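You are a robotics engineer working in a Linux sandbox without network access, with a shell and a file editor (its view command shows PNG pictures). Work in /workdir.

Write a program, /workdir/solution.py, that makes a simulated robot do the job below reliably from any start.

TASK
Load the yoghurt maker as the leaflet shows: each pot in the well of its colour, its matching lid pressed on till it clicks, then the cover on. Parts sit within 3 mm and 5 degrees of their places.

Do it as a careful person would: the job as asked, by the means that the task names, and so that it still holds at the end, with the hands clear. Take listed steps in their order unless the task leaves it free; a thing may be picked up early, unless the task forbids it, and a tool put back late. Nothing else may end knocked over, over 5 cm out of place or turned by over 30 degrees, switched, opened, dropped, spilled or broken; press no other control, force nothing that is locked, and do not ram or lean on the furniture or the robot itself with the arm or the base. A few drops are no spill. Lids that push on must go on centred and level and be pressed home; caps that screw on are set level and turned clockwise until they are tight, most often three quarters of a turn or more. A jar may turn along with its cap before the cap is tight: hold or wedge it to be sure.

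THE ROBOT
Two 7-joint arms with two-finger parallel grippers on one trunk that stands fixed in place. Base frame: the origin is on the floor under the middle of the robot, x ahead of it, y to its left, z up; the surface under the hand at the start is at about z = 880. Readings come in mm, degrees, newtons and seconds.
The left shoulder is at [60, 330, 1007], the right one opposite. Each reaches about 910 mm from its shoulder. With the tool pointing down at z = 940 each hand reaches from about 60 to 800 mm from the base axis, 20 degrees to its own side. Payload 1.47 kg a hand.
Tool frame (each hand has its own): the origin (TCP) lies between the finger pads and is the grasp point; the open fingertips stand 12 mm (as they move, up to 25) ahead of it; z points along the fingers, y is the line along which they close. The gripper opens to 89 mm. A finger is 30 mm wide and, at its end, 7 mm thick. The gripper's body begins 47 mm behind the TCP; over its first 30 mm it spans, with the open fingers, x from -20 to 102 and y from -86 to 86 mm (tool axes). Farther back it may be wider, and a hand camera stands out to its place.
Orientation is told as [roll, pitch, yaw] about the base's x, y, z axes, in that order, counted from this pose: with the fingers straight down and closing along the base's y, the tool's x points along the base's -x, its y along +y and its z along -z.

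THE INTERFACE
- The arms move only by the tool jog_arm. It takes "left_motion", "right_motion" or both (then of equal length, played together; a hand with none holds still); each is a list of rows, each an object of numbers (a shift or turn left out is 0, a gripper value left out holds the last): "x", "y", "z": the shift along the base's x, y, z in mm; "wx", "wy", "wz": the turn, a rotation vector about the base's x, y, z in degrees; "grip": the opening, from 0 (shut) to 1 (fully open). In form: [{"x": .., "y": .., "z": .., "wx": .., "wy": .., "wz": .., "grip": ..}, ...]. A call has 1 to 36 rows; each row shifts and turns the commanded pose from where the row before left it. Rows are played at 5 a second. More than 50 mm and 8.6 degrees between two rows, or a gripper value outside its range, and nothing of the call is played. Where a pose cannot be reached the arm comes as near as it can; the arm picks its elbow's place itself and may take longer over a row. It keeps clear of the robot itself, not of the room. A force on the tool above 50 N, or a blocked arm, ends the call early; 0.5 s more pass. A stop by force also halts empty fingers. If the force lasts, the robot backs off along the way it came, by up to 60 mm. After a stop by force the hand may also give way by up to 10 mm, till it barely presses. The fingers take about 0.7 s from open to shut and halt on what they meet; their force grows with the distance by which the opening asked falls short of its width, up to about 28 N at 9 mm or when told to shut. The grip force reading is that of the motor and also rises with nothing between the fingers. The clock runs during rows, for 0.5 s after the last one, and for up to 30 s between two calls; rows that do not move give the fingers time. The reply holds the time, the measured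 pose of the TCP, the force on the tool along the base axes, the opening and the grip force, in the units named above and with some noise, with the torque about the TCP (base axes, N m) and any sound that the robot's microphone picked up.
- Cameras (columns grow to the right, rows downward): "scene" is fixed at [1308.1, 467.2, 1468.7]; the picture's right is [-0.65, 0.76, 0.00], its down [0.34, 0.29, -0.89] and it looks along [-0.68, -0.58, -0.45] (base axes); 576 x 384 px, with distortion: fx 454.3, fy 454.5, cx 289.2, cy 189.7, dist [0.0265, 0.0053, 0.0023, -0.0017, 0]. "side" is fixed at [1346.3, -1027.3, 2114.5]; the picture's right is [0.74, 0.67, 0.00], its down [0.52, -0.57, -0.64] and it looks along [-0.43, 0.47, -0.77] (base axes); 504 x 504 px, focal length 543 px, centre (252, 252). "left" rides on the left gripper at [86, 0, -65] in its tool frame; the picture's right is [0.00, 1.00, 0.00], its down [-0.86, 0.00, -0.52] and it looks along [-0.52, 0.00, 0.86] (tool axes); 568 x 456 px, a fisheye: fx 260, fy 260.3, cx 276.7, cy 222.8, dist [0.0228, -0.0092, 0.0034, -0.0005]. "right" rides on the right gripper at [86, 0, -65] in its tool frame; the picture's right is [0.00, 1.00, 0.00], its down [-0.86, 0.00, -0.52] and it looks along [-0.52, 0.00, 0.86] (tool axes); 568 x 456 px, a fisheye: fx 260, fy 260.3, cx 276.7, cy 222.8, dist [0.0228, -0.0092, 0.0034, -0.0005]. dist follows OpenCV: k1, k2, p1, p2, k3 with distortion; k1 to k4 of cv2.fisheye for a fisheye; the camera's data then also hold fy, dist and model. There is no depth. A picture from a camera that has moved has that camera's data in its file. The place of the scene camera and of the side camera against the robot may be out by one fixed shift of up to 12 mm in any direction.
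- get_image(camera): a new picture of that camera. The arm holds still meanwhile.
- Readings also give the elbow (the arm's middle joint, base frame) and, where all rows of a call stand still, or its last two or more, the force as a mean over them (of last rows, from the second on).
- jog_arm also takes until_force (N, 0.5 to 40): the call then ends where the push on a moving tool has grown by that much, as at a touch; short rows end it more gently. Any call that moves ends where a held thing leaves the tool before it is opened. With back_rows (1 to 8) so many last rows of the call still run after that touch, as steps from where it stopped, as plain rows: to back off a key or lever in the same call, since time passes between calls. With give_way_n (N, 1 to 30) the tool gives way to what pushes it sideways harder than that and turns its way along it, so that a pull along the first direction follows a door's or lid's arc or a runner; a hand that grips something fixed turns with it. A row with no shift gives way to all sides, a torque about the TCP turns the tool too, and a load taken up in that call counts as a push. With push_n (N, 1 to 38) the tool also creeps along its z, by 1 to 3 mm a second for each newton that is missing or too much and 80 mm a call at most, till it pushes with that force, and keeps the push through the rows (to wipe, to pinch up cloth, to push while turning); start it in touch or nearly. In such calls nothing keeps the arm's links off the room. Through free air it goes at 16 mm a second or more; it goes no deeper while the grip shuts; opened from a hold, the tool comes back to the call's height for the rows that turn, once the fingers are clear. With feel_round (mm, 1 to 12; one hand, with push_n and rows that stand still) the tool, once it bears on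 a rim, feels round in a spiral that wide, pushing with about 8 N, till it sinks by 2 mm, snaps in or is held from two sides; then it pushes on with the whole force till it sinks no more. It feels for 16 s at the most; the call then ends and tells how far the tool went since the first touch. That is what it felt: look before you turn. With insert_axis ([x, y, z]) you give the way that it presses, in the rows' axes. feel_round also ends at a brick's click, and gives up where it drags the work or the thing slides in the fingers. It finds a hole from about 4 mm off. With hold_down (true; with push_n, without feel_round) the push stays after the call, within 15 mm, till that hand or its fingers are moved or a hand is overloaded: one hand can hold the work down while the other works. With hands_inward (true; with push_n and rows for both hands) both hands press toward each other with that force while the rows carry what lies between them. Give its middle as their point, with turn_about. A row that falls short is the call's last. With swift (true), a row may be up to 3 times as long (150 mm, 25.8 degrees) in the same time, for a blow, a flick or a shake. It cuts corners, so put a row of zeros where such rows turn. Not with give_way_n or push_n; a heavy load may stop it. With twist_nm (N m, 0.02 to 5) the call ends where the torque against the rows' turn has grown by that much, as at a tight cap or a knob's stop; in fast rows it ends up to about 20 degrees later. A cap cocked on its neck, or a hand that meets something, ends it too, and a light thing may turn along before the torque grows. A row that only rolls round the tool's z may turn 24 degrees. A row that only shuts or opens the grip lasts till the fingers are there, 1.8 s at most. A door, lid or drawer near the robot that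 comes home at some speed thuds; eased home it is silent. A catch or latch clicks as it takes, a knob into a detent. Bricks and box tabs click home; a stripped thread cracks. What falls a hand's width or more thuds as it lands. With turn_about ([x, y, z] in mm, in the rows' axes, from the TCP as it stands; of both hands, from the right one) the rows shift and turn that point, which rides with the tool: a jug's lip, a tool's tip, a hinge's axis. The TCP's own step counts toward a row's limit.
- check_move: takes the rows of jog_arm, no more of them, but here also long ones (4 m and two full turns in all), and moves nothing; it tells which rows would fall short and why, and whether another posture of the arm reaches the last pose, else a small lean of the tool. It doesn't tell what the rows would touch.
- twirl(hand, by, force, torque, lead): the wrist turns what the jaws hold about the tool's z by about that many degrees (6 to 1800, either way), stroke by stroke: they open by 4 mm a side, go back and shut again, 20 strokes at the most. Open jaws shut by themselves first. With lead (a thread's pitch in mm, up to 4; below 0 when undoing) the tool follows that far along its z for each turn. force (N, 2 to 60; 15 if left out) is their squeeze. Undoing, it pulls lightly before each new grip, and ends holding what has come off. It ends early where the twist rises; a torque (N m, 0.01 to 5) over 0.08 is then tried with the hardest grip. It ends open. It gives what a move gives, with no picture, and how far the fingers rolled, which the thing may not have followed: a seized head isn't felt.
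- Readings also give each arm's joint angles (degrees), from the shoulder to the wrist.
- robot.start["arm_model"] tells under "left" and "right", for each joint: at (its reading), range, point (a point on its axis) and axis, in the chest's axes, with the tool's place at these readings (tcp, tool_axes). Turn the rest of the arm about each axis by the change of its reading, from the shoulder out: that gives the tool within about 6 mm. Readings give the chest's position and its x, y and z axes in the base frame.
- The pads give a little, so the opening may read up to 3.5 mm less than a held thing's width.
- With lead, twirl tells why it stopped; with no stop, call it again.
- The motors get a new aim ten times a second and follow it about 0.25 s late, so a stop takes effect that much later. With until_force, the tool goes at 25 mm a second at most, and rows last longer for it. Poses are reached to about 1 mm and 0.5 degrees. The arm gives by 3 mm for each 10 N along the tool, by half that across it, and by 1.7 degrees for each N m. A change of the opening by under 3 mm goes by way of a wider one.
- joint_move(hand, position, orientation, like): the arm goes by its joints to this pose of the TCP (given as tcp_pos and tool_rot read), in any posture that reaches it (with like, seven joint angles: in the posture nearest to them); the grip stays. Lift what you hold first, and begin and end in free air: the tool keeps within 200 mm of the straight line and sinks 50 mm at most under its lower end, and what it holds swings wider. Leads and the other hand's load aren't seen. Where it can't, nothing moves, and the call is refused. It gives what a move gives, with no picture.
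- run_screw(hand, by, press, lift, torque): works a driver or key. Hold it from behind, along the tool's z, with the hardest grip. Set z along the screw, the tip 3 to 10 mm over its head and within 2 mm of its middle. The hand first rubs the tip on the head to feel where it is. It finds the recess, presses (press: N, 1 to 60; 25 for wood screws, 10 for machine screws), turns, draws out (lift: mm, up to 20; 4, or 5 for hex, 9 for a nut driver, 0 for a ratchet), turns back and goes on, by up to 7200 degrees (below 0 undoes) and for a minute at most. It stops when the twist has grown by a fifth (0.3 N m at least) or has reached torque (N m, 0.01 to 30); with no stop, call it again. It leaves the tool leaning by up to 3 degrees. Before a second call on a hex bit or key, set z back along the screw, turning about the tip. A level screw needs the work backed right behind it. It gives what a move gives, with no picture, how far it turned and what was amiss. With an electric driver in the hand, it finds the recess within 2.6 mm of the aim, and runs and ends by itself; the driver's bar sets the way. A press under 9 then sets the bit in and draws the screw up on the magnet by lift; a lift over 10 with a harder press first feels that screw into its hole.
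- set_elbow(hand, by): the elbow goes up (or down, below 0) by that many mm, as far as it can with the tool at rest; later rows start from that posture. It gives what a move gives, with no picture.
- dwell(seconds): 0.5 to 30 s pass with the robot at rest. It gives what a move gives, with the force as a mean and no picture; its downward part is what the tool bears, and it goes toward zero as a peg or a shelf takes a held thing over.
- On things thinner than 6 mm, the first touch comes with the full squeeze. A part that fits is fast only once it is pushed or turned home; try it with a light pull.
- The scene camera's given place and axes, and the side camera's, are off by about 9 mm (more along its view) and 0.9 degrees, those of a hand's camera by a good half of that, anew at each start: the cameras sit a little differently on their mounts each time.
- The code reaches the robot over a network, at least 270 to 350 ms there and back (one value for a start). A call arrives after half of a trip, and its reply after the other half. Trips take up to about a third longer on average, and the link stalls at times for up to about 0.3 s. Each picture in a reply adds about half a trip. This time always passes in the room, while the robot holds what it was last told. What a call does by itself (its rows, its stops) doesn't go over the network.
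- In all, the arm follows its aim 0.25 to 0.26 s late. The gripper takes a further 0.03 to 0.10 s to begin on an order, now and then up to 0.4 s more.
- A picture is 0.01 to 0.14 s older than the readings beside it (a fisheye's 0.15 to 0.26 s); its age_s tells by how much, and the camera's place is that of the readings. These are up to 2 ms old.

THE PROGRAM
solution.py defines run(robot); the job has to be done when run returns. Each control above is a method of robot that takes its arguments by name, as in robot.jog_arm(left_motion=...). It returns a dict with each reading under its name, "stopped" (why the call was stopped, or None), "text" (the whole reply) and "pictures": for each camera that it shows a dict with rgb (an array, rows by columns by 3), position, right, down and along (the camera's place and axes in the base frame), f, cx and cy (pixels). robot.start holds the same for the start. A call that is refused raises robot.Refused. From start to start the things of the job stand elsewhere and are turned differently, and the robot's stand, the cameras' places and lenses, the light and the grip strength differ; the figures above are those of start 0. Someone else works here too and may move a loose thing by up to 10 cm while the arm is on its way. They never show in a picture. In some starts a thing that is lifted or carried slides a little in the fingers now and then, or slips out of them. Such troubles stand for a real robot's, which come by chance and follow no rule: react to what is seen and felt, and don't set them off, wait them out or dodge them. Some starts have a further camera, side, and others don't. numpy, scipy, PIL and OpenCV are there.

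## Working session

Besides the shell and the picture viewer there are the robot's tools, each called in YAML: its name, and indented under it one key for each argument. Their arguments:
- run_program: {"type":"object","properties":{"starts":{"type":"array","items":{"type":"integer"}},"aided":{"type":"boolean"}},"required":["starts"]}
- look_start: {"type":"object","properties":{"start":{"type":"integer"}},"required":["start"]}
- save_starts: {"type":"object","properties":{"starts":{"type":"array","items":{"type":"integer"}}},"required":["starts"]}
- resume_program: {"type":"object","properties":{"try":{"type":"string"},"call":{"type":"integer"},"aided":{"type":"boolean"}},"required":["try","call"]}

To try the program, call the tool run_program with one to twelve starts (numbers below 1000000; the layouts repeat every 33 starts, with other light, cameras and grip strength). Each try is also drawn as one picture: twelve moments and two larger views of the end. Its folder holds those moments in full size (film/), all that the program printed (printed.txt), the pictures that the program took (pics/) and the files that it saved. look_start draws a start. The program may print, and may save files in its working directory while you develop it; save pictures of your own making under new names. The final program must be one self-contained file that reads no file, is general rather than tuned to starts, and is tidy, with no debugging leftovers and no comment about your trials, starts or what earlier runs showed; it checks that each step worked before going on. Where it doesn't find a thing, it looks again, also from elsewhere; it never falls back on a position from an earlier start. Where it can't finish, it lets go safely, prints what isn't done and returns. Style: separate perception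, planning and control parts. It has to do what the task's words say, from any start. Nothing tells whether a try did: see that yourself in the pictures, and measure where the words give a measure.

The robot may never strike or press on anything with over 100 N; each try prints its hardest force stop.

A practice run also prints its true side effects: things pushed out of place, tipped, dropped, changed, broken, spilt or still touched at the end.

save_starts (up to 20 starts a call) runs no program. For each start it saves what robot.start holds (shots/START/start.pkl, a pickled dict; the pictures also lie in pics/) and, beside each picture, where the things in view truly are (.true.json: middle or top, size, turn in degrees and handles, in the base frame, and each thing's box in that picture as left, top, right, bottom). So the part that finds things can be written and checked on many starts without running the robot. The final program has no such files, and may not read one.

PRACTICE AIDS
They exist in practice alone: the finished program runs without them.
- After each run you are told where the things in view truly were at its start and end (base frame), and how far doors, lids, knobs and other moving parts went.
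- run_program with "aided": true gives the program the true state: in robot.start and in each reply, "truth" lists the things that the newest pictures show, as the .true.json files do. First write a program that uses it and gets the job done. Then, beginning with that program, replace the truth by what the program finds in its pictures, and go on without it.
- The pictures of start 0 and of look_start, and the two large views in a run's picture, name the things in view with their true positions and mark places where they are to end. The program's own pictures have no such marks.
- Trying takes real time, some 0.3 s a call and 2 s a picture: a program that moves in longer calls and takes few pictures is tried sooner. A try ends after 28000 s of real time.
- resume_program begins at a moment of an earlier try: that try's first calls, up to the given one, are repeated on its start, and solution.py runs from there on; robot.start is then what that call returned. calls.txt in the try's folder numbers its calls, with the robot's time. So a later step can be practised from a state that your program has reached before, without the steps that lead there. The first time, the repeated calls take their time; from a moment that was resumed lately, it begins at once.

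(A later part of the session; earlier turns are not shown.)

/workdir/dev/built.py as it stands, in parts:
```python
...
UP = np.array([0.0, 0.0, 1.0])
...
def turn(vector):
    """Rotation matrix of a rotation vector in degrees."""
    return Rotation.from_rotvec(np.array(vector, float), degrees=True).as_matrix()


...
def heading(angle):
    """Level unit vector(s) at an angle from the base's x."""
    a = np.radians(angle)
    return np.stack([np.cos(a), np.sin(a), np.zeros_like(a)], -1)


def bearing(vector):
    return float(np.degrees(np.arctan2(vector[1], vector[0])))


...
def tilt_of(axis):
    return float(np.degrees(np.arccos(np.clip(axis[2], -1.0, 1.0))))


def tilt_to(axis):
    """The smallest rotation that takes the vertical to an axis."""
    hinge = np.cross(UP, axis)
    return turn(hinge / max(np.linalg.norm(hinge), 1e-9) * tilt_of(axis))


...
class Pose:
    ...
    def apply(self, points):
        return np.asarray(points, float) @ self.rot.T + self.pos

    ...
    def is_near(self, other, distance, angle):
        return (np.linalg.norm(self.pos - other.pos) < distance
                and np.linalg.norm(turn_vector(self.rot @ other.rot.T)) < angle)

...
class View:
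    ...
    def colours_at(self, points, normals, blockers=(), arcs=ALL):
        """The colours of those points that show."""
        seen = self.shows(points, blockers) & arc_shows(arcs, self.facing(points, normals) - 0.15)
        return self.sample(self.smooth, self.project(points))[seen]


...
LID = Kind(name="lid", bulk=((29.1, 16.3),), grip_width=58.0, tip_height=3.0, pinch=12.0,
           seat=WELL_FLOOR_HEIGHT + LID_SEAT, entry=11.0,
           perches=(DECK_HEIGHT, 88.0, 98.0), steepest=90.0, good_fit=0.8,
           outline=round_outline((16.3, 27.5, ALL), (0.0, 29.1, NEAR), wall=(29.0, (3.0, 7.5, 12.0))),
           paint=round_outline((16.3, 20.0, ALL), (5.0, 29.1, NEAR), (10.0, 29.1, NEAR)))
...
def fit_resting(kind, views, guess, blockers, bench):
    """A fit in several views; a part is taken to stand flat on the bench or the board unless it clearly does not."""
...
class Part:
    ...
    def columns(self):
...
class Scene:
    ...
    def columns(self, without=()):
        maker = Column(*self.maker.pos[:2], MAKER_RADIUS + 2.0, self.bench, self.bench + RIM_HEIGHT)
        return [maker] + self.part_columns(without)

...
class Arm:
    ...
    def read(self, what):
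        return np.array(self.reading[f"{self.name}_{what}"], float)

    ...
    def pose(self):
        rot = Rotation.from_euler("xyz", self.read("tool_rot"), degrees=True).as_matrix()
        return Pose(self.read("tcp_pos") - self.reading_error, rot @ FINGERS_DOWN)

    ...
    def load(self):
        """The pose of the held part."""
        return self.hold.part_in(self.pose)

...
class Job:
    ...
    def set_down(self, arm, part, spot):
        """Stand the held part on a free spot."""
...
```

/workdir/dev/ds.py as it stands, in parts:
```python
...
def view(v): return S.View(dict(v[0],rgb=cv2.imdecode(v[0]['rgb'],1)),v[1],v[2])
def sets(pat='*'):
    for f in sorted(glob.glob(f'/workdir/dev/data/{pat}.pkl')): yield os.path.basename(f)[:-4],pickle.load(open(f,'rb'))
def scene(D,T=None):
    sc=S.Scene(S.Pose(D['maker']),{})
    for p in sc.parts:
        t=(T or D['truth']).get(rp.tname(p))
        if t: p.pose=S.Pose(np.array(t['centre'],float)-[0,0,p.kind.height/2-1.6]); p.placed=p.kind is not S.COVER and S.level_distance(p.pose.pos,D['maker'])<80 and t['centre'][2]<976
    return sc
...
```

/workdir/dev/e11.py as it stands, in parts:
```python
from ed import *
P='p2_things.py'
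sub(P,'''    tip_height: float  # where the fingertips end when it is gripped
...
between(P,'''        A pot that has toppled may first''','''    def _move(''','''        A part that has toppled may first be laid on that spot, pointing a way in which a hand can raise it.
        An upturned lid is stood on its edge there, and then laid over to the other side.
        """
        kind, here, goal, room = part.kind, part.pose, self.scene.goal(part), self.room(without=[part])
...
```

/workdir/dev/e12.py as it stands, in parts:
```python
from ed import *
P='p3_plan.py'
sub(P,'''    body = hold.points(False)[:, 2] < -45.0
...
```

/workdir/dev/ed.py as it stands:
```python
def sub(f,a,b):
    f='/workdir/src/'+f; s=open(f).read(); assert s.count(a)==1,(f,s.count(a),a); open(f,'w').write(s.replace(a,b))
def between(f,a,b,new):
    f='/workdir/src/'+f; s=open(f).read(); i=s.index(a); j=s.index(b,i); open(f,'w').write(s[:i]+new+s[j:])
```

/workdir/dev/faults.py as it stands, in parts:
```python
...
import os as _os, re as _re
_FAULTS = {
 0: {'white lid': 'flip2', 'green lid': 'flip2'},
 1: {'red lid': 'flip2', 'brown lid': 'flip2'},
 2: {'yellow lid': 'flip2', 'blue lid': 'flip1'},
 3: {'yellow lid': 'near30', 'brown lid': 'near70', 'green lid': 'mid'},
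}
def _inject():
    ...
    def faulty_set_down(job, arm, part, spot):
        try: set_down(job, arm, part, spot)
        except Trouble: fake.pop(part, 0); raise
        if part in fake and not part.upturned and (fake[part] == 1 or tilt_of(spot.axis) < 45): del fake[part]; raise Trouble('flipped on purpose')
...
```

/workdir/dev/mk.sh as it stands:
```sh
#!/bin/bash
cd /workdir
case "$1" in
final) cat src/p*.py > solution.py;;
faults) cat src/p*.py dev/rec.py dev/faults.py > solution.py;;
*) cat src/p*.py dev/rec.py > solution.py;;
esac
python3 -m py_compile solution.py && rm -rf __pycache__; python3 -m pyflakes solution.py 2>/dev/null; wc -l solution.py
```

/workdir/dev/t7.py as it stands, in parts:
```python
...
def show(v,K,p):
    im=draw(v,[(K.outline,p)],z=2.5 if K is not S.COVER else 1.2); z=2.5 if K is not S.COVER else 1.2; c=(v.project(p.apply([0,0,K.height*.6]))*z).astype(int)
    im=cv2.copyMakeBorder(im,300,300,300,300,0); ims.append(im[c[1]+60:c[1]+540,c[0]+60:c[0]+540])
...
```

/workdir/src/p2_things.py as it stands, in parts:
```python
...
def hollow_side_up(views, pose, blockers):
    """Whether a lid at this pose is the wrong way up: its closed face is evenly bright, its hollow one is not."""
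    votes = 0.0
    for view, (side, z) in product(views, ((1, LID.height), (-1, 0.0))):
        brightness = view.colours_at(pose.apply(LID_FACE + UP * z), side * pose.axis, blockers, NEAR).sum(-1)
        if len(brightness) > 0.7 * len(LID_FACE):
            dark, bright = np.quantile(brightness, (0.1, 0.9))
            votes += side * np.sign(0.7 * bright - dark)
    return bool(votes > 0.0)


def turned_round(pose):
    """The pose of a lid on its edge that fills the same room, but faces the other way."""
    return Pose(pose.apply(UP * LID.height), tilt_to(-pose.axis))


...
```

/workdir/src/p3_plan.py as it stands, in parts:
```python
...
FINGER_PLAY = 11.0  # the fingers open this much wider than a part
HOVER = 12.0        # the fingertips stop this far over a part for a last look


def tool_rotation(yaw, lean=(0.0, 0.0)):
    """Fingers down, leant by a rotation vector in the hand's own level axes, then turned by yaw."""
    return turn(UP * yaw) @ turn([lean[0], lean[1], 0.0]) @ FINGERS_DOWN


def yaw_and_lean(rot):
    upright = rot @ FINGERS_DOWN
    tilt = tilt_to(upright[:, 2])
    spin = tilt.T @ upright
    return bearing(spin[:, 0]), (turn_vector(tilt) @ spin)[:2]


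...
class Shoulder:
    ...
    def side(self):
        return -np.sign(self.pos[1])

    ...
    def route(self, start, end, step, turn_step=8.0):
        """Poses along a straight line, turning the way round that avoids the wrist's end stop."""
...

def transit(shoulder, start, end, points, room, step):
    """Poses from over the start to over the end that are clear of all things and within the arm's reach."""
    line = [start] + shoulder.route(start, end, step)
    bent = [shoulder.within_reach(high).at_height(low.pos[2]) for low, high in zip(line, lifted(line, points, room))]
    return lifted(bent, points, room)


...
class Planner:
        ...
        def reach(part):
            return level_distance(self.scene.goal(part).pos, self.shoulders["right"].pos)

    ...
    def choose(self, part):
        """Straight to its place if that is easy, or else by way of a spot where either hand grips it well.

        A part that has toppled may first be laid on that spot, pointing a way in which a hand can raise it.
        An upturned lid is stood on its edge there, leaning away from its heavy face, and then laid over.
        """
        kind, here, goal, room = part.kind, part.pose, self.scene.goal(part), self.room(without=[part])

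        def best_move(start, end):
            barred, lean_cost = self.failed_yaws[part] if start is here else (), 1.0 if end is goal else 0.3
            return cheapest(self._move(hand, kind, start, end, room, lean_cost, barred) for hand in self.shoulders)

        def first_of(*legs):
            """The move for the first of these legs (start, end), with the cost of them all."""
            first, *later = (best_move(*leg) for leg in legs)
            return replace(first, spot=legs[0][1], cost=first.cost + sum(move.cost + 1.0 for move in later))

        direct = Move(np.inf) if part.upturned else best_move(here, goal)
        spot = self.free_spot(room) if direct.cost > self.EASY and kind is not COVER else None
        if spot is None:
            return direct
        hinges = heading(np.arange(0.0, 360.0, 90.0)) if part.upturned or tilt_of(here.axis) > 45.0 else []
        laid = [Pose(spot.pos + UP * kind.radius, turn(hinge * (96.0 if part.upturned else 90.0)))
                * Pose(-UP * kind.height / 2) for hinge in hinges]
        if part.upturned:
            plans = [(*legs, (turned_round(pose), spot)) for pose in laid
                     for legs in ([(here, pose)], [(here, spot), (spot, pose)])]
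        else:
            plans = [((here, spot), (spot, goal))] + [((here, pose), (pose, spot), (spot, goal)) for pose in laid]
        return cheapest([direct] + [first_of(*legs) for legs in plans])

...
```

View /workdir/v/a.png

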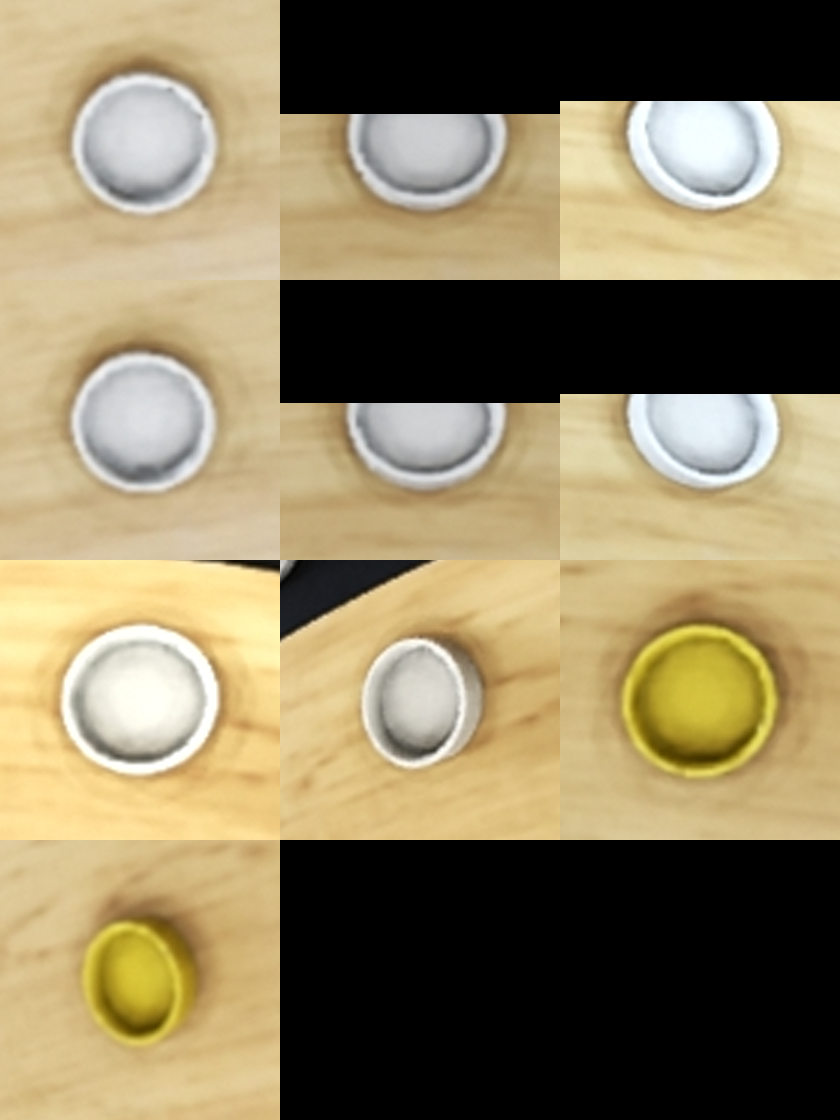

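```bash
cd /workdir/dev; cat > t49.py <<'EOF'
from t43 import *
def rat(V,pose,bl):
    out=[]
    for v in V:
        b=v.colours_at(pose.apply(S.LID_FACE+S.UP*S.LID.height),pose.axis,bl,S.NEAR).sum(-1)
        if len(b)>.7*len(S.LID_FACE): q=np.quantile(b,(.03,.1,.9)); out.append((q[0]/q[2],q[1]/q[2]))
    return np.array(out).reshape(-1,2)
R=[]
for run,D in sets():
    V=[view(v) for v in D['views']]; sc=scene(D)
    for p in sc.parts:
        if p.kind is S.LID and p.pose:
            bl=sc.columns(without=[p]); pose,q=S.fit_resting(S.LID,V,p.pose,bl,sc.bench); o=rat(V,pose,bl); R.append((*np.median(o,0),*np.quantile(o,.25,axis=0),run,p.colour))
for k in (0,1):
    print([(round(r[k],2),round(r[k+2],2),r[5]) for r in sorted(R,key=lambda r:r[k])[:10]])
print([(round(r[0],2),round(r[1],2)) for r in sorted(R) if r[5]=='white'][:5])
EOF
OMP_NUM_THREADS=1 timeout 550 python3 t49.py; python3 - <<'EOF'
import pickle,numpy as np
L=pickle.load(open('/workdir/runs/027_start37/log.pkl','rb'))
for h in ('left','right'):
    print(h,L[0][2]['arm_model'][h]['range'])
    for n,(nm,k,r) in enumerate(L):
        if nm=='jog_arm' and h+'_motion' in k and abs(r[h+'_tcp_pos'][2]-1170)<4 and r[h+'_tcp_pos'][0]<360: print(n,r[h+'_tcp_pos'],r[h+'_tool_rot'],np.round(r[h+'_joint angles']))
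EOF
```

```text
[(np.float64(0.79), np.float64(0.73), 'blue'), (np.float64(0.84), np.float64(0.79), 'green'), (np.float64(0.84), np.float64(0.78), 'green'), (np.float64(0.87), np.float64(0.84), 'green'), (np.float64(0.87), np.float64(0.84), 'green'), (np.float64(0.88), np.float64(0.87), 'brown'), (np.float64(0.88), np.float64(0.86), 'green'), (np.float64(0.88), np.float64(0.85), 'brown'), (np.float64(0.88), np.float64(0.85), 'brown'), (np.float64(0.88), np.float64(0.86), 'yellow')]
[(np.float64(0.86), np.float64(0.79), 'blue'), (np.float64(0.89), np.float64(0.86), 'green'), (np.float64(0.89), np.float64(0.85), 'green'), (np.float64(0.89), np.float64(0.87), 'brown'), (np.float64(0.89), np.float64(0.83), 'brown'), (np.float64(0.89), np.float64(0.83), 'brown'), (np.float64(0.89), np.float64(0.88), 'brown'), (np.float64(0.9), np.float64(0.87), 'green'), (np.float64(0.9), np.float64(0.87), 'green'), (np.float64(0.9), np.float64(0.87), 'brown')]
[(np.float64(0.95), np.float64(0.98)), (np.float64(0.95), np.float64(0.97)), (np.float64(0.96), np.float64(0.99)), (np.float64(0.96), np.float64(0.98)), (np.float64(0.97), np.float64(0.98))]
left [[-175.0, 175.0], [-116.0, 118.0], [-175.0, 175.0], [-3.0, 181.0], [-175.0, 175.0], [-95.0, 178.0], [-175.0, 175.0]]
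2 [341.1, 422.7, 1169.9] [0.0, 0.1, 58.3] [  32.  -39.  -29.  111.  -18.  104. -117.]
53 [340.6, 420.3, 1170.0] [-0.1, 0.0, 57.7] [  21.  -36.  -23.  111.  -14.  102. -123.]
86 [342.2, 422.4, 1170.5] [-0.4, 0.3, 57.9] [  14.  -34.  -20.  111.  -10.  101. -127.]
118 [338.3, 421.4, 1170.8] [-0.2, -0.1, 57.8] [  20.  -36.  -22.  112.  -13.  102. -124.]
152 [343.0, 423.2, 1169.6] [0.0, 0.2, 58.3] [  -2.  -31.  -10.  111.   -5.  100. -133.]
184 [339.2, 421.1, 1171.0] [-0.3, 0.1, 58.4] [   5.  -33.  -14.  112.   -8.  100. -130.]
209 [342.4, 422.7, 1171.4] [-0.3, -0.1, 58.0] [  49.  -45.  -35.  110.  -25.  108. -108.]
257 [341.8, 419.4, 1172.4] [-0.1, 0.0, 57.9] [  10.  -33.  -17.  111.   -9.  101. -128.]
right [[-175.0, 175.0], [-116.0, 118.0], [-175.0, 175.0], [-3.0, 181.0], [-175.0, 175.0], [-95.0, 178.0], [-175.0, 175.0]]
4 [341.3, -423.3, 1169.7] [-0.2, 0.0, -58.0] [  38.  -41.  -31.  110.  -21.  105. -114.]
23 [342.4, -418.1, 1170.2] [0.2, 0.3, -57.9] [  36.  -40.  -30.  110.  -19.  104. -115.]
70 [339.7, -420.9, 1170.8] [0.2, -0.1, -58.3] [  17.  -35.  -21.  112.  -12.  101. -125.]
103 [337.8, -419.5, 1169.6] [0.3, -0.2, -58.1] [   4.  -33.  -13.  112.   -7.  100. -130.]
135 [340.7, -418.5, 1170.1] [-0.3, -0.1, -58.0] [   4.  -32.  -13.  112.   -7.  100. -130.]
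168 [343.1, -417.3, 1171.2] [0.1, 0.2, -58.1] [   3.  -32.  -12.  111.   -6.  100. -131.]
200 [342.2, -421.1, 1167.2] [-0.1, 0.1, -57.8] [   4.  -32.  -14.  112.   -7.  100. -131.]
246 [339.8, -422.1, 1171.8] [0.3, -0.1, -57.9] [  20.  -36.  -23.  111.  -13.  102. -124.]
```

```bash
cd /workdir/dev; python3 - <<'EOF'
from ed import *
sub('p2_things.py','''            dark, bright = np.quantile(brightness, (0.1, 0.9))
            votes += side * np.sign(0.7 * bright - dark)
''','''            dark, bright = np.quantile(brightness, (0.03, 0.9))
            votes += side * np.clip(0.74 - dark / max(bright, 1.0), -0.1, 0.1)
''')
sub('p3_plan.py','''        An upturned lid is stood on its edge there, leaning away from its heavy face, and then laid over.
''','''        An upturned lid is stood on its edge there, and then laid over to the other side.
''')
sub('p3_plan.py','''        laid = [Pose(spot.pos + UP * kind.radius, turn(hinge * (96.0 if part.upturned else 90.0)))
''','''        laid = [Pose(spot.pos + UP * kind.radius, turn(hinge * (EDGE_TILT if part.upturned else 90.0)))
''')
sub('p3_plan.py','''HOVER = 12.0        # the fingertips stop this far over a part for a last look
''','''HOVER = 12.0        # the fingertips stop this far over a part for a last look
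EDGE_TILT = 87.0    # an upturned lid is raised this far; let go beyond the upright, it rocks back and falls
''')
between_a='def transit('
sub('p3_plan.py','''def transit(shoulder, start, end, points, room, step):
    """Poses from over the start to over the end that are clear of all things and within the arm's reach."""
    line = [start] + shoulder.route(start, end, step)
''','''def eased(pose):
    """The pose without any steep lean, which could straighten the wrist as the hand turns."""
    yaw, lean = yaw_and_lean(pose.rot)
    size = np.linalg.norm(lean)
    return pose if size < 30.0 else Pose(pose.pos, tool_rotation(yaw, lean * 25.0 / size))


def transit(shoulder, start, end, points, room, step):
    """Poses from over the start to over the end that are clear of all things and within the arm's reach."""
    stops = [start, end] if start.is_near(end, 60.0, 25.0) else [start, eased(start), eased(end), end]
    line = [start] + [pose for a, b in zip(stops, stops[1:]) if a is not b for pose in shoulder.route(a, b, step)]
''')
import re
s=open('/workdir/dev/faults.py').read()
s=re.sub(r"_FAULTS = \{.*?\n\}", """_FAULTS = {
 0: {'white lid': 'flip2', 'green lid': 'flip2'},
 1: {'red lid': 'flip2', 'brown lid': 'flip2'},
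 2: {'yellow lid': 'flip2', 'blue lid': 'flip2'},
 3: {'white lid': 'flip2', 'blue pot': 'lay100'},
}""", s, flags=re.S)
s=s.replace("""        try: set_down(job, arm, part, spot)
""","""        if part in fake and tilt_of(spot.axis) > 45: spot = Pose(spot.pos, tilt_to(heading(bearing(spot.axis)) * 0.985 + UP * 0.174))
        try: set_down(job, arm, part, spot)
""")
open('/workdir/dev/faults.py','w').write(s)
EOF
grep -n "EDGE_TILT\|def eased\|0.74 - dark" ../src/*.py; (V=1 FLIP=flat OMP_NUM_THREADS=1 timeout 500 python3 mock.py 0 4 9 14 19 2>&1 | tail -20) & (V=1 LIE=bench OMP_NUM_THREADS=1 timeout 500 python3 mock.py 1 5 2>&1 | tail; OMP_NUM_THREADS=1 timeout 500 python3 mock.py 2 10 22 30 2>&1 | tail); wait
```

```text
../src/p2_things.py:169:            votes += side * np.clip(0.74 - dark / max(bright, 1.0), -0.1, 0.1)
../src/p3_plan.py:8:EDGE_TILT = 87.0    # an upturned lid is raised this far; let go beyond the upright, it rocks back and falls
../src/p3_plan.py:163:def eased(pose):
../src/p3_plan.py:297:        laid = [Pose(spot.pos + UP * kind.radius, turn(hinge * (EDGE_TILT if part.upturned else 90.0)))
  askew yellow [740.46  34.52 908.2 ] [-1.   -0.07  0.  ]
1 done 233 calls 20 elbow 1566 rows joint=21/rJ7@198 miss=0@233 elbow z=1179@66 J6=31@62 travel=1/yellow pot@64 pyel:l(inf) pred>l(1.7) pyel:l(inf) pyel:l(inf) pwhi:r-4(1.0) pyel>r-48(15.3) pgre>l-4(1.9) pblu:r-12(2.3) pbro>l-4(1.8)
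  askew yellow [717.3  282.69 908.2 ] [ 0.34 -0.94 -0.  ]
5 done 248 calls 25 elbow 1611 rows joint=23/rJ7@11 miss=0@248 elbow z=1161@212 J6=23@79 travel=10/cover@243 pwhi>l-12(2.1) pyel>l88(15.4) pyel>r-36(9.0) pbro>l-4(1.8) pgre:l8(1.3) lwhi>l(2.2) lblu:r-4(0.6) lgre:r-4(0.5)
2 done 207 calls 16 elbow 1375 rows joint=23/rJ7@10 miss=0@207 elbow z=1168@121 J6=49@78 travel=10/cover@202
10 done 265 calls 28 elbow 1736 rows joint=21/lJ7@18 miss=0@265 elbow z=1156@228 J6=37@119 travel=10/cover@260
22 done 228 calls 17 elbow 1492 rows joint=15/rJ7@188 miss=0@228 elbow z=1181@168 J6=51@30 travel=10/cover@223
30 done 212 calls 13 elbow 1402 rows joint=18/rJ7@177 miss=0@212 elbow z=1167@150 J6=41@63 travel=10/cover@207
  lid [691.63 -18.84 880.  ] 186.13137003701206
0 done 286 calls 28 elbow 1902 rows joint=23/rJ7@10 miss=0@286 elbow z=1156@149 J6=17@178 thing=18/citrus press@202 travel=10/cover@281 lyel>r52(22.5) lyel>l-88(11.2) lyel>l-36(9.9)
  lid [706.34 -68.39 880.  ] 148.74951356950825
4 done 276 calls 21 elbow 1812 rows joint=17/rJ7@182 miss=0@276 elbow z=1165@241 J6=26@187 travel=10/cover@271 lyel>r8(25.0) lyel>r52(22.0) lyel>r-88(10.9) lyel>r-36(9.6)
  lid [327.91 -67.26 880.  ] 323.9397008672356
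9 done 261 calls 18 elbow 1718 rows joint=19/rJ7@147 miss=0@261 elbow z=1179@201 J6=20@173 travel=10/cover@256 lyel>r52(22.0) lyel>r-88(11.1) lyel>r-36(9.8)
  lid [ 638.51 -138.33  880.  ] 173.29583640318836
14 done 251 calls 20 elbow 1642 rows joint=18/rJ7@208 miss=0@251 elbow z=1149@136 J6=28@159 travel=10/cover@246 lyel>l52(22.2) lyel>l-88(11.0) lyel>l-36(9.7)
  lid [ 377.89 -133.91  880.  ] 272.56908903280555
19 done 257 calls 16 elbow 1682 rows joint=18/rJ7@222 miss=0@257 elbow z=1175@198 J6=21@166 travel=10/cover@252 lyel>r52(22.0) lyel>r-88(11.1) lyel>r-36(9.8)
```

```bash
cd /workdir/dev; python3 - <<'EOF'
from ed import *
sub('p2_things.py','''    """The pose of a lid on its edge that fills the same room, but faces the other way."""
    return Pose(pose.apply(UP * LID.height), tilt_to(-pose.axis))
''','''    """The pose of a lid upright on its edge that fills the same room, but faces the other way."""
    way = heading(bearing(pose.axis))
    return Pose(pose.apply(UP * LID.height / 2) + way * LID.height / 2, tilt_to(-way))
''')
EOF
(V=1 FLIP=flat OMP_NUM_THREADS=1 timeout 500 python3 mock.py 0 2>&1 | tail -20) & V=1 FLIP=flat OMP_NUM_THREADS=1 timeout 500 python3 mock.py 9 2>&1 | tail; wait; cd ..; rm -rf /tmp/fault_*; dev/mk.sh faults; awk 'length>120' src/p*.py
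```

```text
  lid [327.91 -67.26 880.  ] 323.9397008672356
9 done 247 calls 14 elbow 1673 rows joint=19/rJ7@147 miss=0@247 elbow z=1180@192 J6=20@163 travel=10/cover@242 lyel>r52(16.0) lyel>r-36(9.8)
  lid [691.63 -18.84 880.  ] 186.13137003701206
0 done 276 calls 28 elbow 1854 rows joint=23/rJ7@10 miss=0@276 elbow z=1156@149 J6=18@169 thing=18/citrus press@192 travel=10/cover@271 lyel>r52(16.5) lyel>l-36(9.9)
1815 solution.py
```

run_program:
  starts: [44,37,52,39]
  aided: true

```text
start 44: the program ran to its end; ended at 1087 s after 516 calls; force stops 0; side effects: none; picture: runs/028_start44/film.png
truly, at the start (base frame, mm): yoghurt maker middle [609.0, -238.0, 905.0], turned -89.0 degrees; plain yoghurt pot middle [697.0, 39.0, 925.0], turned -92.0 degrees; strawberry yoghurt pot middle [611.0, 181.0, 925.0], turned 17.0 degrees; lemon yoghurt pot middle [697.0, 211.0, 925.0], turned -110.0 degrees; pistachio yoghurt pot middle [523.0, 232.0, 925.0], turned -115.0 degrees; blueberry yoghurt pot middle [697.0, -47.0, 925.0], turned -83.0 degrees; chocolate yoghurt pot middle [697.0, 125.0, 925.0], turned -101.0 degrees; yoghurt maker cover middle [586.0, -490.0, 927.0], turned -88.0 degrees; white pot lid middle [392.0, 168.0, 888.0], turned -140.0 degrees; red pot lid middle [612.0, -64.0, 897.0], turned -36.0 degrees; yellow pot lid middle [423.0, -188.0, 888.0], turned -153.0 degrees; green pot lid middle [523.0, 125.0, 897.0], turned 90.0 degrees; blue pot lid middle [581.0, 28.0, 897.0], turned -17.0 degrees; brown pot lid middle [342.0, -83.0, 888.0], turned 93.0 degrees; lever middle [662.0, 370.0, 1069.0], turned to 0.1 degrees (shut 0.0, open 85.0); yoghurt pot board middle [610.0, 82.0, 884.0], turned -90.0 degrees
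truly, at the end (base frame, mm): yoghurt maker middle [609.0, -238.0, 905.0], turned -89.0 degrees; plain yoghurt pot middle [613.0, -309.0, 940.0], turned 26.0 degrees; strawberry yoghurt pot middle [675.0, -273.0, 940.0], turned -23.0 degrees; lemon yoghurt pot middle [673.0, -201.0, 940.0], turned 155.0 degrees; pistachio yoghurt pot middle [612.0, -165.0, 940.0], turned 133.0 degrees; blueberry yoghurt pot middle [550.0, -202.0, 940.0], turned 175.0 degrees; chocolate yoghurt pot middle [551.0, -274.0, 940.0], turned 162.0 degrees; yoghurt maker cover middle [613.0, -238.0, 971.0], turned -61.0 degrees; white pot lid middle [613.0, -309.0, 973.0], turned -64.0 degrees; red pot lid middle [675.0, -273.0, 973.0], turned -122.0 degrees; yellow pot lid middle [673.0, -201.0, 973.0], turned 180.0 degrees; green pot lid middle [612.0, -165.0, 973.0], turned 74.0 degrees; blue pot lid middle [550.0, -202.0, 973.0], turned -120.0 degrees; brown pot lid middle [551.0, -274.0, 973.0], turned 44.0 degrees; nut bowl middle [520.0, 510.0, 901.0], turned 90.0 degrees; lever middle [662.0, 370.0, 1069.0], turned to 0.1 degrees (shut 0.0, open 85.0)
truly, parts that move: lever turns from 0 (shut) to 85 (open) degrees: 0.1 at the start, 0.1 to 0.1 on the way, 0.1 at the end; switch turns from -7 (shut) to 7 (open) degrees: -7 at the start, -7 to -7 on the way, -7 at the end; second upper bench drawer from the left slides from 0 (shut) to 405 (open) mm: 0 at the start, 0 to 0 on the way, 0 at the end; sandwich press switch turns from -7 (shut) to 7 (open) degrees: -7 at the start, -7 to -7 on the way, -7 at the end; reamer turns from 0 (shut) to 90 (open) degrees: 0 at the start, 0 to 0 on the way, 0 at the end; third upper bench drawer from the left slides from 0 (shut) to 405 (open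) mm: 0 at the start, 0 to 0 on the way, 0 at the end
faults {'white lid': 'flip2', 'blue pot': 'lay100'}
red pot: the fingers did not get round it; looking again
laid blue pot [410.   20.  881.9]
blue pot: laid down; looking again
flipping white lid
white lid: it does not show where it was let go; looking again
The yoghurt maker is loaded and covered.
real 2015 cpu 176 MB 343

start 37: the program ran to its end; ended at 1037 s after 490 calls; force stops 0; side effects: none; picture: runs/028_start37/film.png
truly, at the start (base frame, mm): yoghurt maker middle [605.0, -180.0, 905.0], turned -90.0 degrees; plain yoghurt pot middle [694.0, 18.0, 925.0], turned 29.0 degrees; strawberry yoghurt pot middle [610.0, 175.0, 925.0], turned -65.0 degrees; lemon yoghurt pot middle [697.0, 261.0, 925.0], turned -110.0 degrees; pistachio yoghurt pot middle [610.0, 261.0, 925.0], turned -74.0 degrees; blueberry yoghurt pot middle [415.0, -61.0, 916.0], turned 71.0 degrees; chocolate yoghurt pot middle [697.0, 175.0, 925.0], turned -101.0 degrees; yoghurt maker cover middle [537.0, -453.0, 927.0], turned 91.0 degrees; white pot lid middle [343.0, 58.0, 888.0], turned -81.0 degrees; red pot lid middle [523.0, 3.0, 897.0], turned 90.0 degrees; yellow pot lid middle [610.0, 3.0, 897.0], turned 90.0 degrees; green pot lid middle [523.0, 175.0, 897.0], turned 90.0 degrees; blue pot lid middle [610.0, 89.0, 897.0], turned 90.0 degrees; brown pot lid middle [523.0, 89.0, 897.0], turned 90.0 degrees; yoghurt pot board middle [610.0, 132.0, 884.0], turned -90.0 degrees; lever middle [662.0, 420.0, 1069.0], turned to 0.1 degrees (shut 0.0, open 85.0)
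truly, at the end (base frame, mm): yoghurt maker middle [605.0, -180.0, 905.0], turned -90.0 degrees; plain yoghurt pot middle [607.0, -252.0, 940.0], turned -159.0 degrees; strawberry yoghurt pot middle [670.0, -216.0, 940.0], turned -157.0 degrees; lemon yoghurt pot middle [671.0, -143.0, 940.0], turned 176.0 degrees; pistachio yoghurt pot middle [608.0, -108.0, 940.0], turned 145.0 degrees; blueberry yoghurt pot middle [545.0, -144.0, 940.0], turned 61.0 degrees; chocolate yoghurt pot middle [547.0, -216.0, 940.0], turned 164.0 degrees; yoghurt maker cover middle [609.0, -181.0, 971.0], turned 121.0 degrees; white pot lid middle [607.0, -252.0, 973.0], turned 96.0 degrees; red pot lid middle [670.0, -216.0, 973.0], turned -12.0 degrees; yellow pot lid middle [671.0, -143.0, 973.0], turned -13.0 degrees; green pot lid middle [608.0, -108.0, 973.0], turned 80.0 degrees; blue pot lid middle [545.0, -144.0, 973.0], turned -15.0 degrees; brown pot lid middle [547.0, -216.0, 973.0], turned 40.0 degrees; lever middle [662.0, 420.0, 1069.0], turned to 0.1 degrees (shut 0.0, open 85.0); walnut middle [507.0, 552.0, 903.0], turned -54.0 degrees
truly, parts that move: lever turns from 0 (shut) to 85 (open) degrees: 0.1 at the start, 0.1 to 0.1 on the way, 0.1 at the end; switch turns from -7 (shut) to 7 (open) degrees: -7 at the start, -7 to -7 on the way, -7 at the end; sandwich press switch turns from -7 (shut) to 7 (open) degrees: -7 at the start, -7 to -7 on the way, -7 at the end; reamer turns from 0 (shut) to 90 (open) degrees: 0 at the start, 0 to 0 on the way, 0 at the end; second upper bench drawer from the left slides from 0 (shut) to 405 (open) mm: 0 at the start, 0 to 0 on the way, 0 at the end; third upper bench drawer from the left slides from 0 (shut) to 405 (open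) mm: 0 at the start, 0 to 0 on the way, 0 at the end
faults {'yellow lid': 'flip2', 'blue lid': 'flip2'}
white pot: it slipped out of the fingers; looking again
white pot: the fingers did not get round it; looking again
green pot: it slipped out of the fingers; looking again
flipping yellow lid
yellow lid: it does not show where it was let go; looking again
flipping blue lid
blue lid: it is not where it was; looking again
The yoghurt maker is loaded and covered.
real 1891 cpu 113 MB 299

start 52: the program ran to its end; ended at 1303 s after 645 calls; force stops 0; side effects: none; picture: runs/028_start52/film.png
truly, at the start (base frame, mm): yoghurt maker middle [605.0, -280.0, 905.0], turned -90.0 degrees; plain yoghurt pot middle [697.0, -11.0, 925.0], turned -92.0 degrees; strawberry yoghurt pot middle [604.0, 169.0, 925.0], turned -23.0 degrees; lemon yoghurt pot middle [697.0, 161.0, 925.0], turned -110.0 degrees; pistachio yoghurt pot middle [397.0, 83.0, 916.0], turned -35.0 degrees; blueberry yoghurt pot middle [685.0, -86.0, 925.0], turned 5.0 degrees; chocolate yoghurt pot middle [697.0, 75.0, 925.0], turned -101.0 degrees; yoghurt maker cover middle [602.0, -543.0, 927.0], turned -104.0 degrees; white pot lid middle [499.0, 188.0, 897.0], turned -44.0 degrees; red pot lid middle [496.0, -115.0, 897.0], turned 63.0 degrees; yellow pot lid middle [390.0, -4.0, 888.0], turned 178.0 degrees; green pot lid middle [521.0, 100.0, 897.0], turned -85.0 degrees; blue pot lid middle [588.0, -124.0, 897.0], turned -86.0 degrees; brown pot lid middle [594.0, -20.0, 897.0], turned 159.0 degrees; lever middle [662.0, 320.0, 1069.0], turned to 0.1 degrees (shut 0.0, open 85.0); yoghurt pot board middle [610.0, 32.0, 884.0], turned -90.0 degrees
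truly, at the end (base frame, mm): yoghurt maker middle [605.0, -280.0, 905.0], turned -90.0 degrees; plain yoghurt pot middle [609.0, -352.0, 940.0], turned -67.0 degrees; strawberry yoghurt pot middle [671.0, -315.0, 940.0], turned -120.0 degrees; lemon yoghurt pot middle [670.0, -243.0, 940.0], turned 156.0 degrees; pistachio yoghurt pot middle [608.0, -208.0, 940.0], turned -76.0 degrees; blueberry yoghurt pot middle [546.0, -243.0, 940.0], turned 30.0 degrees; chocolate yoghurt pot middle [546.0, -316.0, 940.0], turned 171.0 degrees; yoghurt maker cover middle [609.0, -279.0, 971.0], turned -78.0 degrees; white pot lid middle [609.0, -352.0, 973.0], turned -136.0 degrees; red pot lid middle [671.0, -315.0, 973.0], turned -52.0 degrees; yellow pot lid middle [670.0, -243.0, 973.0], turned 126.0 degrees; green pot lid middle [608.0, -208.0, 973.0], turned -123.0 degrees; blue pot lid middle [546.0, -243.0, 973.0], turned -141.0 degrees; brown pot lid middle [546.0, -316.0, 973.0], turned 121.0 degrees; nut bowl middle [520.0, 460.0, 901.0], turned 90.0 degrees; walnut middle [521.0, 475.0, 902.0], turned -178.0 degrees
truly, parts that move: lever turns from 0 (shut) to 85 (open) degrees: 0.1 at the start, 0 to 0.1 on the way, 0 at the end; switch turns from -7 (shut) to 7 (open) degrees: -7 at the start, -7 to -7 on the way, -7 at the end; vent key slides from 0 (shut) to 2 (open) mm: -0 at the start, -0 to -0 on the way, -0 at the end; second upper bench drawer from the left slides from 0 (shut) to 405 (open) mm: 0 at the start, 0 to 0 on the way, 0 at the end; sandwich press switch turns from -7 (shut) to 7 (open) degrees: -7 at the start, -7 to -7 on the way, -7 at the end; reamer turns from 0 (shut) to 90 (open) degrees: 0 at the start, 0 to 0 on the way, 0 at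 the end; third upper bench drawer from the left slides from 0 (shut) to 405 (open) mm: 0 at the start, 0 to 0 on the way, 0 at the end; second lower bench drawer from the left slides from 0 (shut) to 405 (open) mm: 0 at the start, 0 to 0 on the way, 0 at the end
faults {'white lid': 'flip2', 'green lid': 'flip2'}
red pot: it slipped out of the fingers; looking again
blue pot: it slipped out of the fingers; looking again
flipping white lid
white lid: it does not show where it was let go; looking again
white lid: it does not show where it was let go; looking again
flipping green lid
green lid: it does not show where it was let go; looking again
green lid: it does not show where it was let go; looking again
green lid: it does not show where it was let go; looking again
The yoghurt maker is loaded and covered.
real 2578 cpu 261 MB 348

start 39: the program ran to its end; ended at 1161 s after 546 calls; force stops 0; side effects: none; picture: runs/028_start39/film.png
truly, at the start (base frame, mm): yoghurt maker middle [607.0, -224.0, 905.0], turned -89.0 degrees; plain yoghurt pot middle [697.0, 82.0, 925.0], turned 104.0 degrees; strawberry yoghurt pot middle [368.0, 96.0, 916.0], turned 160.0 degrees; lemon yoghurt pot middle [697.0, 211.0, 925.0], turned -110.0 degrees; pistachio yoghurt pot middle [610.0, 211.0, 925.0], turned -74.0 degrees; blueberry yoghurt pot middle [697.0, -47.0, 925.0], turned -83.0 degrees; chocolate yoghurt pot middle [487.0, 121.0, 925.0], turned 92.0 degrees; yoghurt maker cover middle [597.0, -479.0, 927.0], turned -90.0 degrees; white pot lid middle [523.0, 211.0, 897.0], turned 90.0 degrees; red pot lid middle [523.0, -47.0, 897.0], turned 90.0 degrees; yellow pot lid middle [610.0, -47.0, 897.0], turned 90.0 degrees; green pot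 lid middle [402.0, -117.0, 888.0], turned -121.0 degrees; blue pot lid middle [610.0, 39.0, 897.0], turned 90.0 degrees; brown pot lid middle [523.0, 39.0, 897.0], turned 90.0 degrees; lever middle [662.0, 370.0, 1069.0], turned to 0.1 degrees (shut 0.0, open 85.0); yoghurt pot board middle [610.0, 82.0, 884.0], turned -90.0 degrees
truly, at the end (base frame, mm): yoghurt maker middle [607.0, -224.0, 905.0], turned -89.0 degrees; plain yoghurt pot middle [612.0, -296.0, 940.0], turned -47.0 degrees; strawberry yoghurt pot middle [674.0, -259.0, 940.0], turned 101.0 degrees; lemon yoghurt pot middle [672.0, -187.0, 940.0], turned 154.0 degrees; pistachio yoghurt pot middle [610.0, -152.0, 940.0], turned 162.0 degrees; blueberry yoghurt pot middle [548.0, -189.0, 940.0], turned 170.0 degrees; chocolate yoghurt pot middle [550.0, -262.0, 940.0], turned 40.0 degrees; yoghurt maker cover middle [611.0, -225.0, 971.0], turned -64.0 degrees; white pot lid middle [612.0, -296.0, 973.0], turned 72.0 degrees; red pot lid middle [674.0, -259.0, 973.0], turned 172.0 degrees; yellow pot lid middle [672.0, -187.0, 973.0], turned 81.0 degrees; green pot lid middle [610.0, -152.0, 973.0], turned -124.0 degrees; blue pot lid middle [548.0, -189.0, 973.0], turned -11.0 degrees; brown pot lid middle [550.0, -262.0, 973.0], turned 86.0 degrees; walnut middle [507.0, 502.0, 903.0], turned -54.0 degrees; nut bowl middle [520.0, 510.0, 901.0], turned 90.0 degrees
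truly, parts that move: lever turns from 0 (shut) to 85 (open) degrees: 0.1 at the start, 0.1 to 0.1 on the way, 0.1 at the end; switch turns from -7 (shut) to 7 (open) degrees: -7 at the start, -7 to -7 on the way, -7 at the end; sandwich press switch turns from -7 (shut) to 7 (open) degrees: -7 at the start, -7 to -7 on the way, -7 at the end; second upper bench drawer from the left slides from 0 (shut) to 405 (open) mm: 0 at the start, 0 to 0 on the way, 0 at the end; reamer turns from 0 (shut) to 90 (open) degrees: 0 at the start, 0 to 0 on the way, 0 at the end; third upper bench drawer from the left slides from 0 (shut) to 405 (open) mm: 0 at the start, 0 to 0 on the way, 0 at the end; second lower bench drawer from the left slides from 0 (shut) to 405 (open) mm: 0 at the start, 0 to 0 on the way, 0 at the end
faults {'red lid': 'flip2', 'brown lid': 'flip2'}
flipping red lid
red lid: it does not show where it was let go; looking again
red lid: it does not show where it was let go; looking again
flipping brown lid
brown lid: it does not show where it was let go; looking again
brown lid: it does not show where it was let go; looking again
The yoghurt maker is loaded and covered.
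real 2203 cpu 234 MB 349
```

```bash
cd /workdir; cp -r src keep/src_028; cd dev; python3 - <<'EOF'
import pickle,numpy as np,subprocess
for run,name,short in (('027_start52','lemon yoghurt pot','yellow pot'),('028_start44','strawberry yoghurt pot','red pot'),('028_start37','plain yoghurt pot','white pot')):
    print('==',run)
    ls=[l[:130] for l in open(f'/workdir/runs/{run}/fits.txt').read().split('\n') if short in l][:9]; print(*ls,sep='\n')
    L=pickle.load(open(f'/workdir/runs/{run}/log.pkl','rb')); last=None
    for n,(nm,k,r) in enumerate(L[:150]):
        for t in r.get('truth',[]):
            if t['name']==name and t['centre']!=last: last=t['centre']; print('   truth',n,last,t['tilt'],end=';')
    print()
    for i,l in enumerate(ls):
        if ' sight ' in l and ' OK ' in l and ' hand ' not in ls[min(i+1,len(ls)-1)] and i<len(ls)-1:
            n=int(l.split()[0]); print(subprocess.run(f'python3 show.py {run} {n} {n+5} | cut -c1-200',shell=True,capture_output=True,text=True).stdout)
EOF
```

```text
== 027_start52
     yellow pot: tilt 0.0/0 err [-0.7  0.2  1.6] 
38 plan yellow pot left cost 2.5 pitch -8 spot 0 
40 sight yellow pot OK q 0.95 d [-0.8 -0.1  0. ] tilt 0.0/0 err [-1.4  0.1  1.6] col 0.7
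45  hand yellow pot OK q 0.95 d [1.3 1.1 1.4] tilt 0.2/0 err [-0.2  0.1  2.3] 
47  hand yellow pot OK q 0.97 d [-0.2  0.1  0.1] tilt 0.4/0 err [-0.5  0.1  2.3] 
52 sight yellow pot OK q 0.92 d [ 0.4 -1.5  0.1] tilt 0.0/0 err [-0.6  0.5  1.6] col 1.0
52 plan yellow pot right cost 0.4 pitch 0  
57 sight yellow pot OK q 0.92 d [ 0.4 -0.7 -0.1] tilt 0.0/0 err [-0.2 -0.2  1.6] col 0.8
     yellow pot: tilt 0.0/0 err [-0.3 -1.1  1.6] 
   truth 0 [697.0, 161.0, 925.0] 0;   truth 44 [697.0, 162.0, 1008.0] 0;   truth 46 [311.0, -122.0, 1006.0] 0;   truth 47 [310.0, -122.0, 1006.0] 0;   truth 48 [310.0, -122.0, 919.0] 0;   truth 49 [311.0, -121.0, 916.0] 0;   truth 50 [311.0, -122.0, 916.0] 0;   truth 58 [342.0, -199.0, 916.0] 0;   truth 88 [343.0, -199.0, 916.0] 0;   truth 89 [341.0, -199.0, 1008.0] 0;   truth 91 [668.0, -246.0, 1006.0] 0;   truth 92 [668.0, -246.0, 1007.0] 0;   truth 93 [669.0, -245.0, 968.0] 0;   truth 94 [670.0, -244.0, 963.0] 0;   truth 95 [671.0, -243.0, 940.0] 0;
52 pic left
53 109 l 0 d [0 0 0] p [ 307.3 -118.5 1030.4] e [ 0.1  0.1 -0.1] [-0.2, -8.0, -20.7] F [0.3, 0.9, -0.4] g 66.8 left 200.0 left hand out of reach, approached as far as the arm can: row 1
54 113 l 15 d [ 33.6 539.4 140.3] p [ 338.7  420.5 1170.2] e [-2.2 -0.4 -0.5] [0.0, 0.0, 58.0] F [0.3, 0.1, -0.5] g 88.7
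55 115 r 0 d [0 0 0] p [ 341.  -419.2 1167.7] e [ 0.3  0.  -0.5] [-0.1, -0.1, -57.8] F [0.3, -1.0, 0.2] g 88.7 right 200.0 right hand out of reach, approached as far as the arm can: row 1
56 118 r 10 d [ -30.6  298.2 -140. ] p [ 308.3 -117.7 1026.3] e [-2.1  3.3 -1.4] [-0.1, -0.1, -0.2] F [0.0, -0.4, -0.5] g 66.8
57 pic right

57 pic right
58 122 r 12 d [  0.6  -0.6 -50. ] p [ 311.3 -122.6  977.7] e [ 2.4 -4.3  1.4] [-0.1, 0.0, -0.3] F [0.3, -1.1, -0.7] g 66.8 5.0
59 124 r 10 d [ -0.3   1.  -41. ] p [ 310.2 -122.   936.1] e [-0.8 -0.4 -0.6] [-0.1, -0.1, -0.2] F [0.3, 0.1, 0.4] g 66.8 5.0
60 126 r 1 d [0 0 0] p [ 310.2 -122.   936.2] e [0.  0.  0.1] [-0.1, -0.1, -0.3] F [-0.3, -0.1, -0.1] g 0.1
61 127 r 1 d [0 0 0] p [ 310.2 -122.   936.2] e [0. 0. 0.] [-0.1, -0.1, -0.3] F [-0.1, 0.6, 0.6] g 67.1
62 130 r 8 d [ 0.8  0.4 91.5] p [ 311.3 -121.3 1028. ] e [0.3 0.3 0.3] [-0.1, -0.1, -0.3] F [0.5, 0.7, -0.1] g 67.1

== 028_start44
     red pot: tilt 0.0/0 err [0.  1.2 1.9] 
69 plan red pot left cost 1.9 pitch 0 spot 0 
72 sight red pot OK q 0.84 d [0.1 0.3 0.1] tilt 0.0/0 err [0.1 1.4 2. ] col 2.5
77  hand red pot OK q 0.95 d [-0.1 -0.   0.4] tilt 0.2/0 err [-0.3  1.5  3. ] 
79  hand red pot OK q 1.00 d [-0.1  0.1 -0. ] tilt 0.4/0 err [0.4 0.5 3.6] 
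84 sight red pot OK q 0.85 d [-0.8  0.7  0. ] tilt 0.0/0 err [0.2 0.7 1.9] col 2.5
84 plan red pot right cost 0.7 pitch 0  
87 sight red pot OK q 0.85 d [-1.1 -0.7 -0.1] tilt 0.0/0 err [-0.9  0.1  1.8] col 2.5
     red pot: tilt 0.0/0 err [-0.4  1.   1.9] 
   truth 0 [611.0, 181.0, 925.0] 0;   truth 76 [610.0, 181.0, 1006.0] 0;   truth 78 [296.0, 60.0, 1008.0] 0;   truth 80 [298.0, 60.0, 920.0] 0;   truth 81 [298.0, 60.0, 916.0] 0;   truth 82 [299.0, 60.0, 916.0] 0;   truth 88 [268.0, 8.0, 916.0] 0;   truth 120 [266.0, 9.0, 1007.0] 1;   truth 121 [266.0, 10.0, 1006.0] 1;   truth 122 [671.0, -273.0, 1007.0] 0;   truth 124 [673.0, -272.0, 968.0] 0;   truth 125 [674.0, -273.0, 962.0] 0;   truth 126 [675.0, -273.0, 940.0] 0;
84 pic left
85 188 l 11 d [ 41.2 360.2 140.7] p [ 339.7  419.7 1172. ] e [-1.1  0.6  2.3] [0.2, -0.3, 58.0] F [0.6, -0.3, -0.3] g 88.8
86 192 r 14 d [ -41.5  482.  -141.5] p [ 299.6   59.7 1026.4] e [-1.  -1.  -0.8] [-0.2, -0.3, 18.6] F [-0.1, 0.7, 0.8] g 66.5
87 pic right
88 196 r 11 d [ -1.2  -0.4 -49.7] p [298.9  60.  976.7] e [0.5 0.7 0. ] [-0.2, -0.3, 18.5] F [0.0, 0.2, 0.3] g 66.5 5.0
89 198 r 9 d [ -0.2   0.  -39.1] p [299.6  60.5 937.6] e [ 0.9  0.5 -0. ] [0.1, 0.1, 18.5] F [1.0, 0.2, 0.3] g 66.5 5.0

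87 pic right
88 196 r 11 d [ -1.2  -0.4 -49.7] p [298.9  60.  976.7] e [0.5 0.7 0. ] [-0.2, -0.3, 18.5] F [0.0, 0.2, 0.3] g 66.5 5.0
89 198 r 9 d [ -0.2   0.  -39.1] p [299.6  60.5 937.6] e [ 0.9  0.5 -0. ] [0.1, 0.1, 18.5] F [1.0, 0.2, 0.3] g 66.5 5.0
90 200 r 1 d [0 0 0] p [299.6  60.5 937.8] e [0.  0.  0.2] [0.1, 0.1, 18.5] F [0.2, 0.1, 0.3] g 0.0
91 202 r 1 d [0 0 0] p [299.6  60.5 937.8] e [0. 0. 0.] [0.1, 0.1, 18.5] F [-0.3, 1.1, -0.1] g 67.1
92 204 r 8 d [-0.9 -0.5 91. ] p [ 298.7   60.7 1029.8] e [-0.   0.7  1. ] [0.1, 0.1, 18.5] F [0.5, -0.5, -0.5] g 67.1

== 028_start37
     white pot: tilt 0.0/0 err [-1.4  0.4  1. ] 
101 plan white pot left cost 2.6 pitch -16 spot 0 
104 sight white pot OK q 0.88 d [0.5 0.  0.1] tilt 0.0/0 err [-0.9  0.5  1.1] col 0.1
     white pot: tilt 0.0/0 err [-1.4 -0.   1. ] 
130 plan white pot left cost 3.6 pitch 16 spot 0 
134 sight white pot OK q 0.70 d [-0.3  1.   0. ] tilt 0.0/0 err [-1.7  1.   1. ] col 2.5
139  hand white pot OK q 0.88 d [-0.   0.1 -1.2] tilt 0.9/0 err [-0.6  0.1  2.3] 
141  hand white pot OK q 0.84 d [0.2 0.2 0.1] tilt 0.3/1 err [-0.3 -0.2  2.3] 
146 sight white pot OK q 0.81 d [-0.1 -0.3 -0. ] tilt 0.0/0 err [-0.1 -0.3  1. ] col 2.5
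   truth 0 [694.0, 18.0, 925.0] 0;   truth 108 [694.0, 15.0, 925.0] 0;   truth 138 [694.0, 16.0, 1004.0] 0;   truth 140 [301.0, -140.0, 1006.0] 1;   truth 142 [300.0, -139.0, 919.0] 1;   truth 143 [300.0, -139.0, 916.0] 0;   truth 144 [300.0, -140.0, 916.0] 0;
104 pic left
105 236 l 10 d [  0.5   0.1 -40.9] p [692.1  18.8 991. ] e [-1.1 -1.4 -2.3] [0.2, -15.6, 10.7] F [0.5, -0.3, -0.7] g 67.4 5.0
106 239 l 10 d [ -2.7  -1.5 -41. ] p [688.3  16.7 949. ] e [-1.1 -0.6 -1. ] [-0.1, -16.2, 10.9] F [-0.6, -0.1, 0.6] g 67.4 5.0
107 241 l 1 d [0 0 0] p [688.5  16.9 949.4] e [0.2 0.2 0.4] [-0.2, -16.2, 10.9] F [-0.2, 0.5, 0.0] g 55.7
108 243 l 7 d [ 1.1  0.6 83. ] p [ 691.    15.8 1032.3] e [ 1.4 -1.7 -0.1] [0.1, -16.2, 10.7] F [-0.1, -0.4, 0.8] g 0.1 stopped in row 7 (left hand): the held thing left the tool; the commanded pose i
109 247 l 15 d [-350.2  405.   138.7] p [ 340.1  424.9 1170.3] e [-0.7  4.1 -0.7] [-0.1, -0.2, 57.9] F [-0.3, -0.1, -0.2] g 88.2
```

```bash
cd /workdir; dev/mk.sh final; cp solution.py keep/final_029.py; awk 'length>120' solution.py; python3 - <<'EOF'
import ast,re
s=open('/workdir/solution.py').read(); t=ast.parse(s)
names=set()
for n in ast.walk(t):
    if isinstance(n,(ast.FunctionDef,ast.ClassDef)): names.add(n.name)
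    if isinstance(n,ast.Name) and isinstance(n.ctx,ast.Store) and n.id.isupper(): names.add(n.id)
    if isinstance(n,ast.alias): names.add(n.asname or n.name)
print('unused',[n for n in names if len(re.findall(r'\b'+n+r'\b',s))<2])
EOF
grep -n -E "open\(|pickle|truth|start [0-9]|TODO|print\(" solution.py; rm -rf runs/02[0-6]_*/pics
```

```text
1687 solution.py
unused ['__mul__', '__str__']
1465:        print(f"Not in place: {', '.join(undone)}." if undone else "The yoghurt maker is loaded and covered.")
1564:            print(f"{part}: {trouble}; looking again")
1685:        print(f"Stopped: {reason}.")
```

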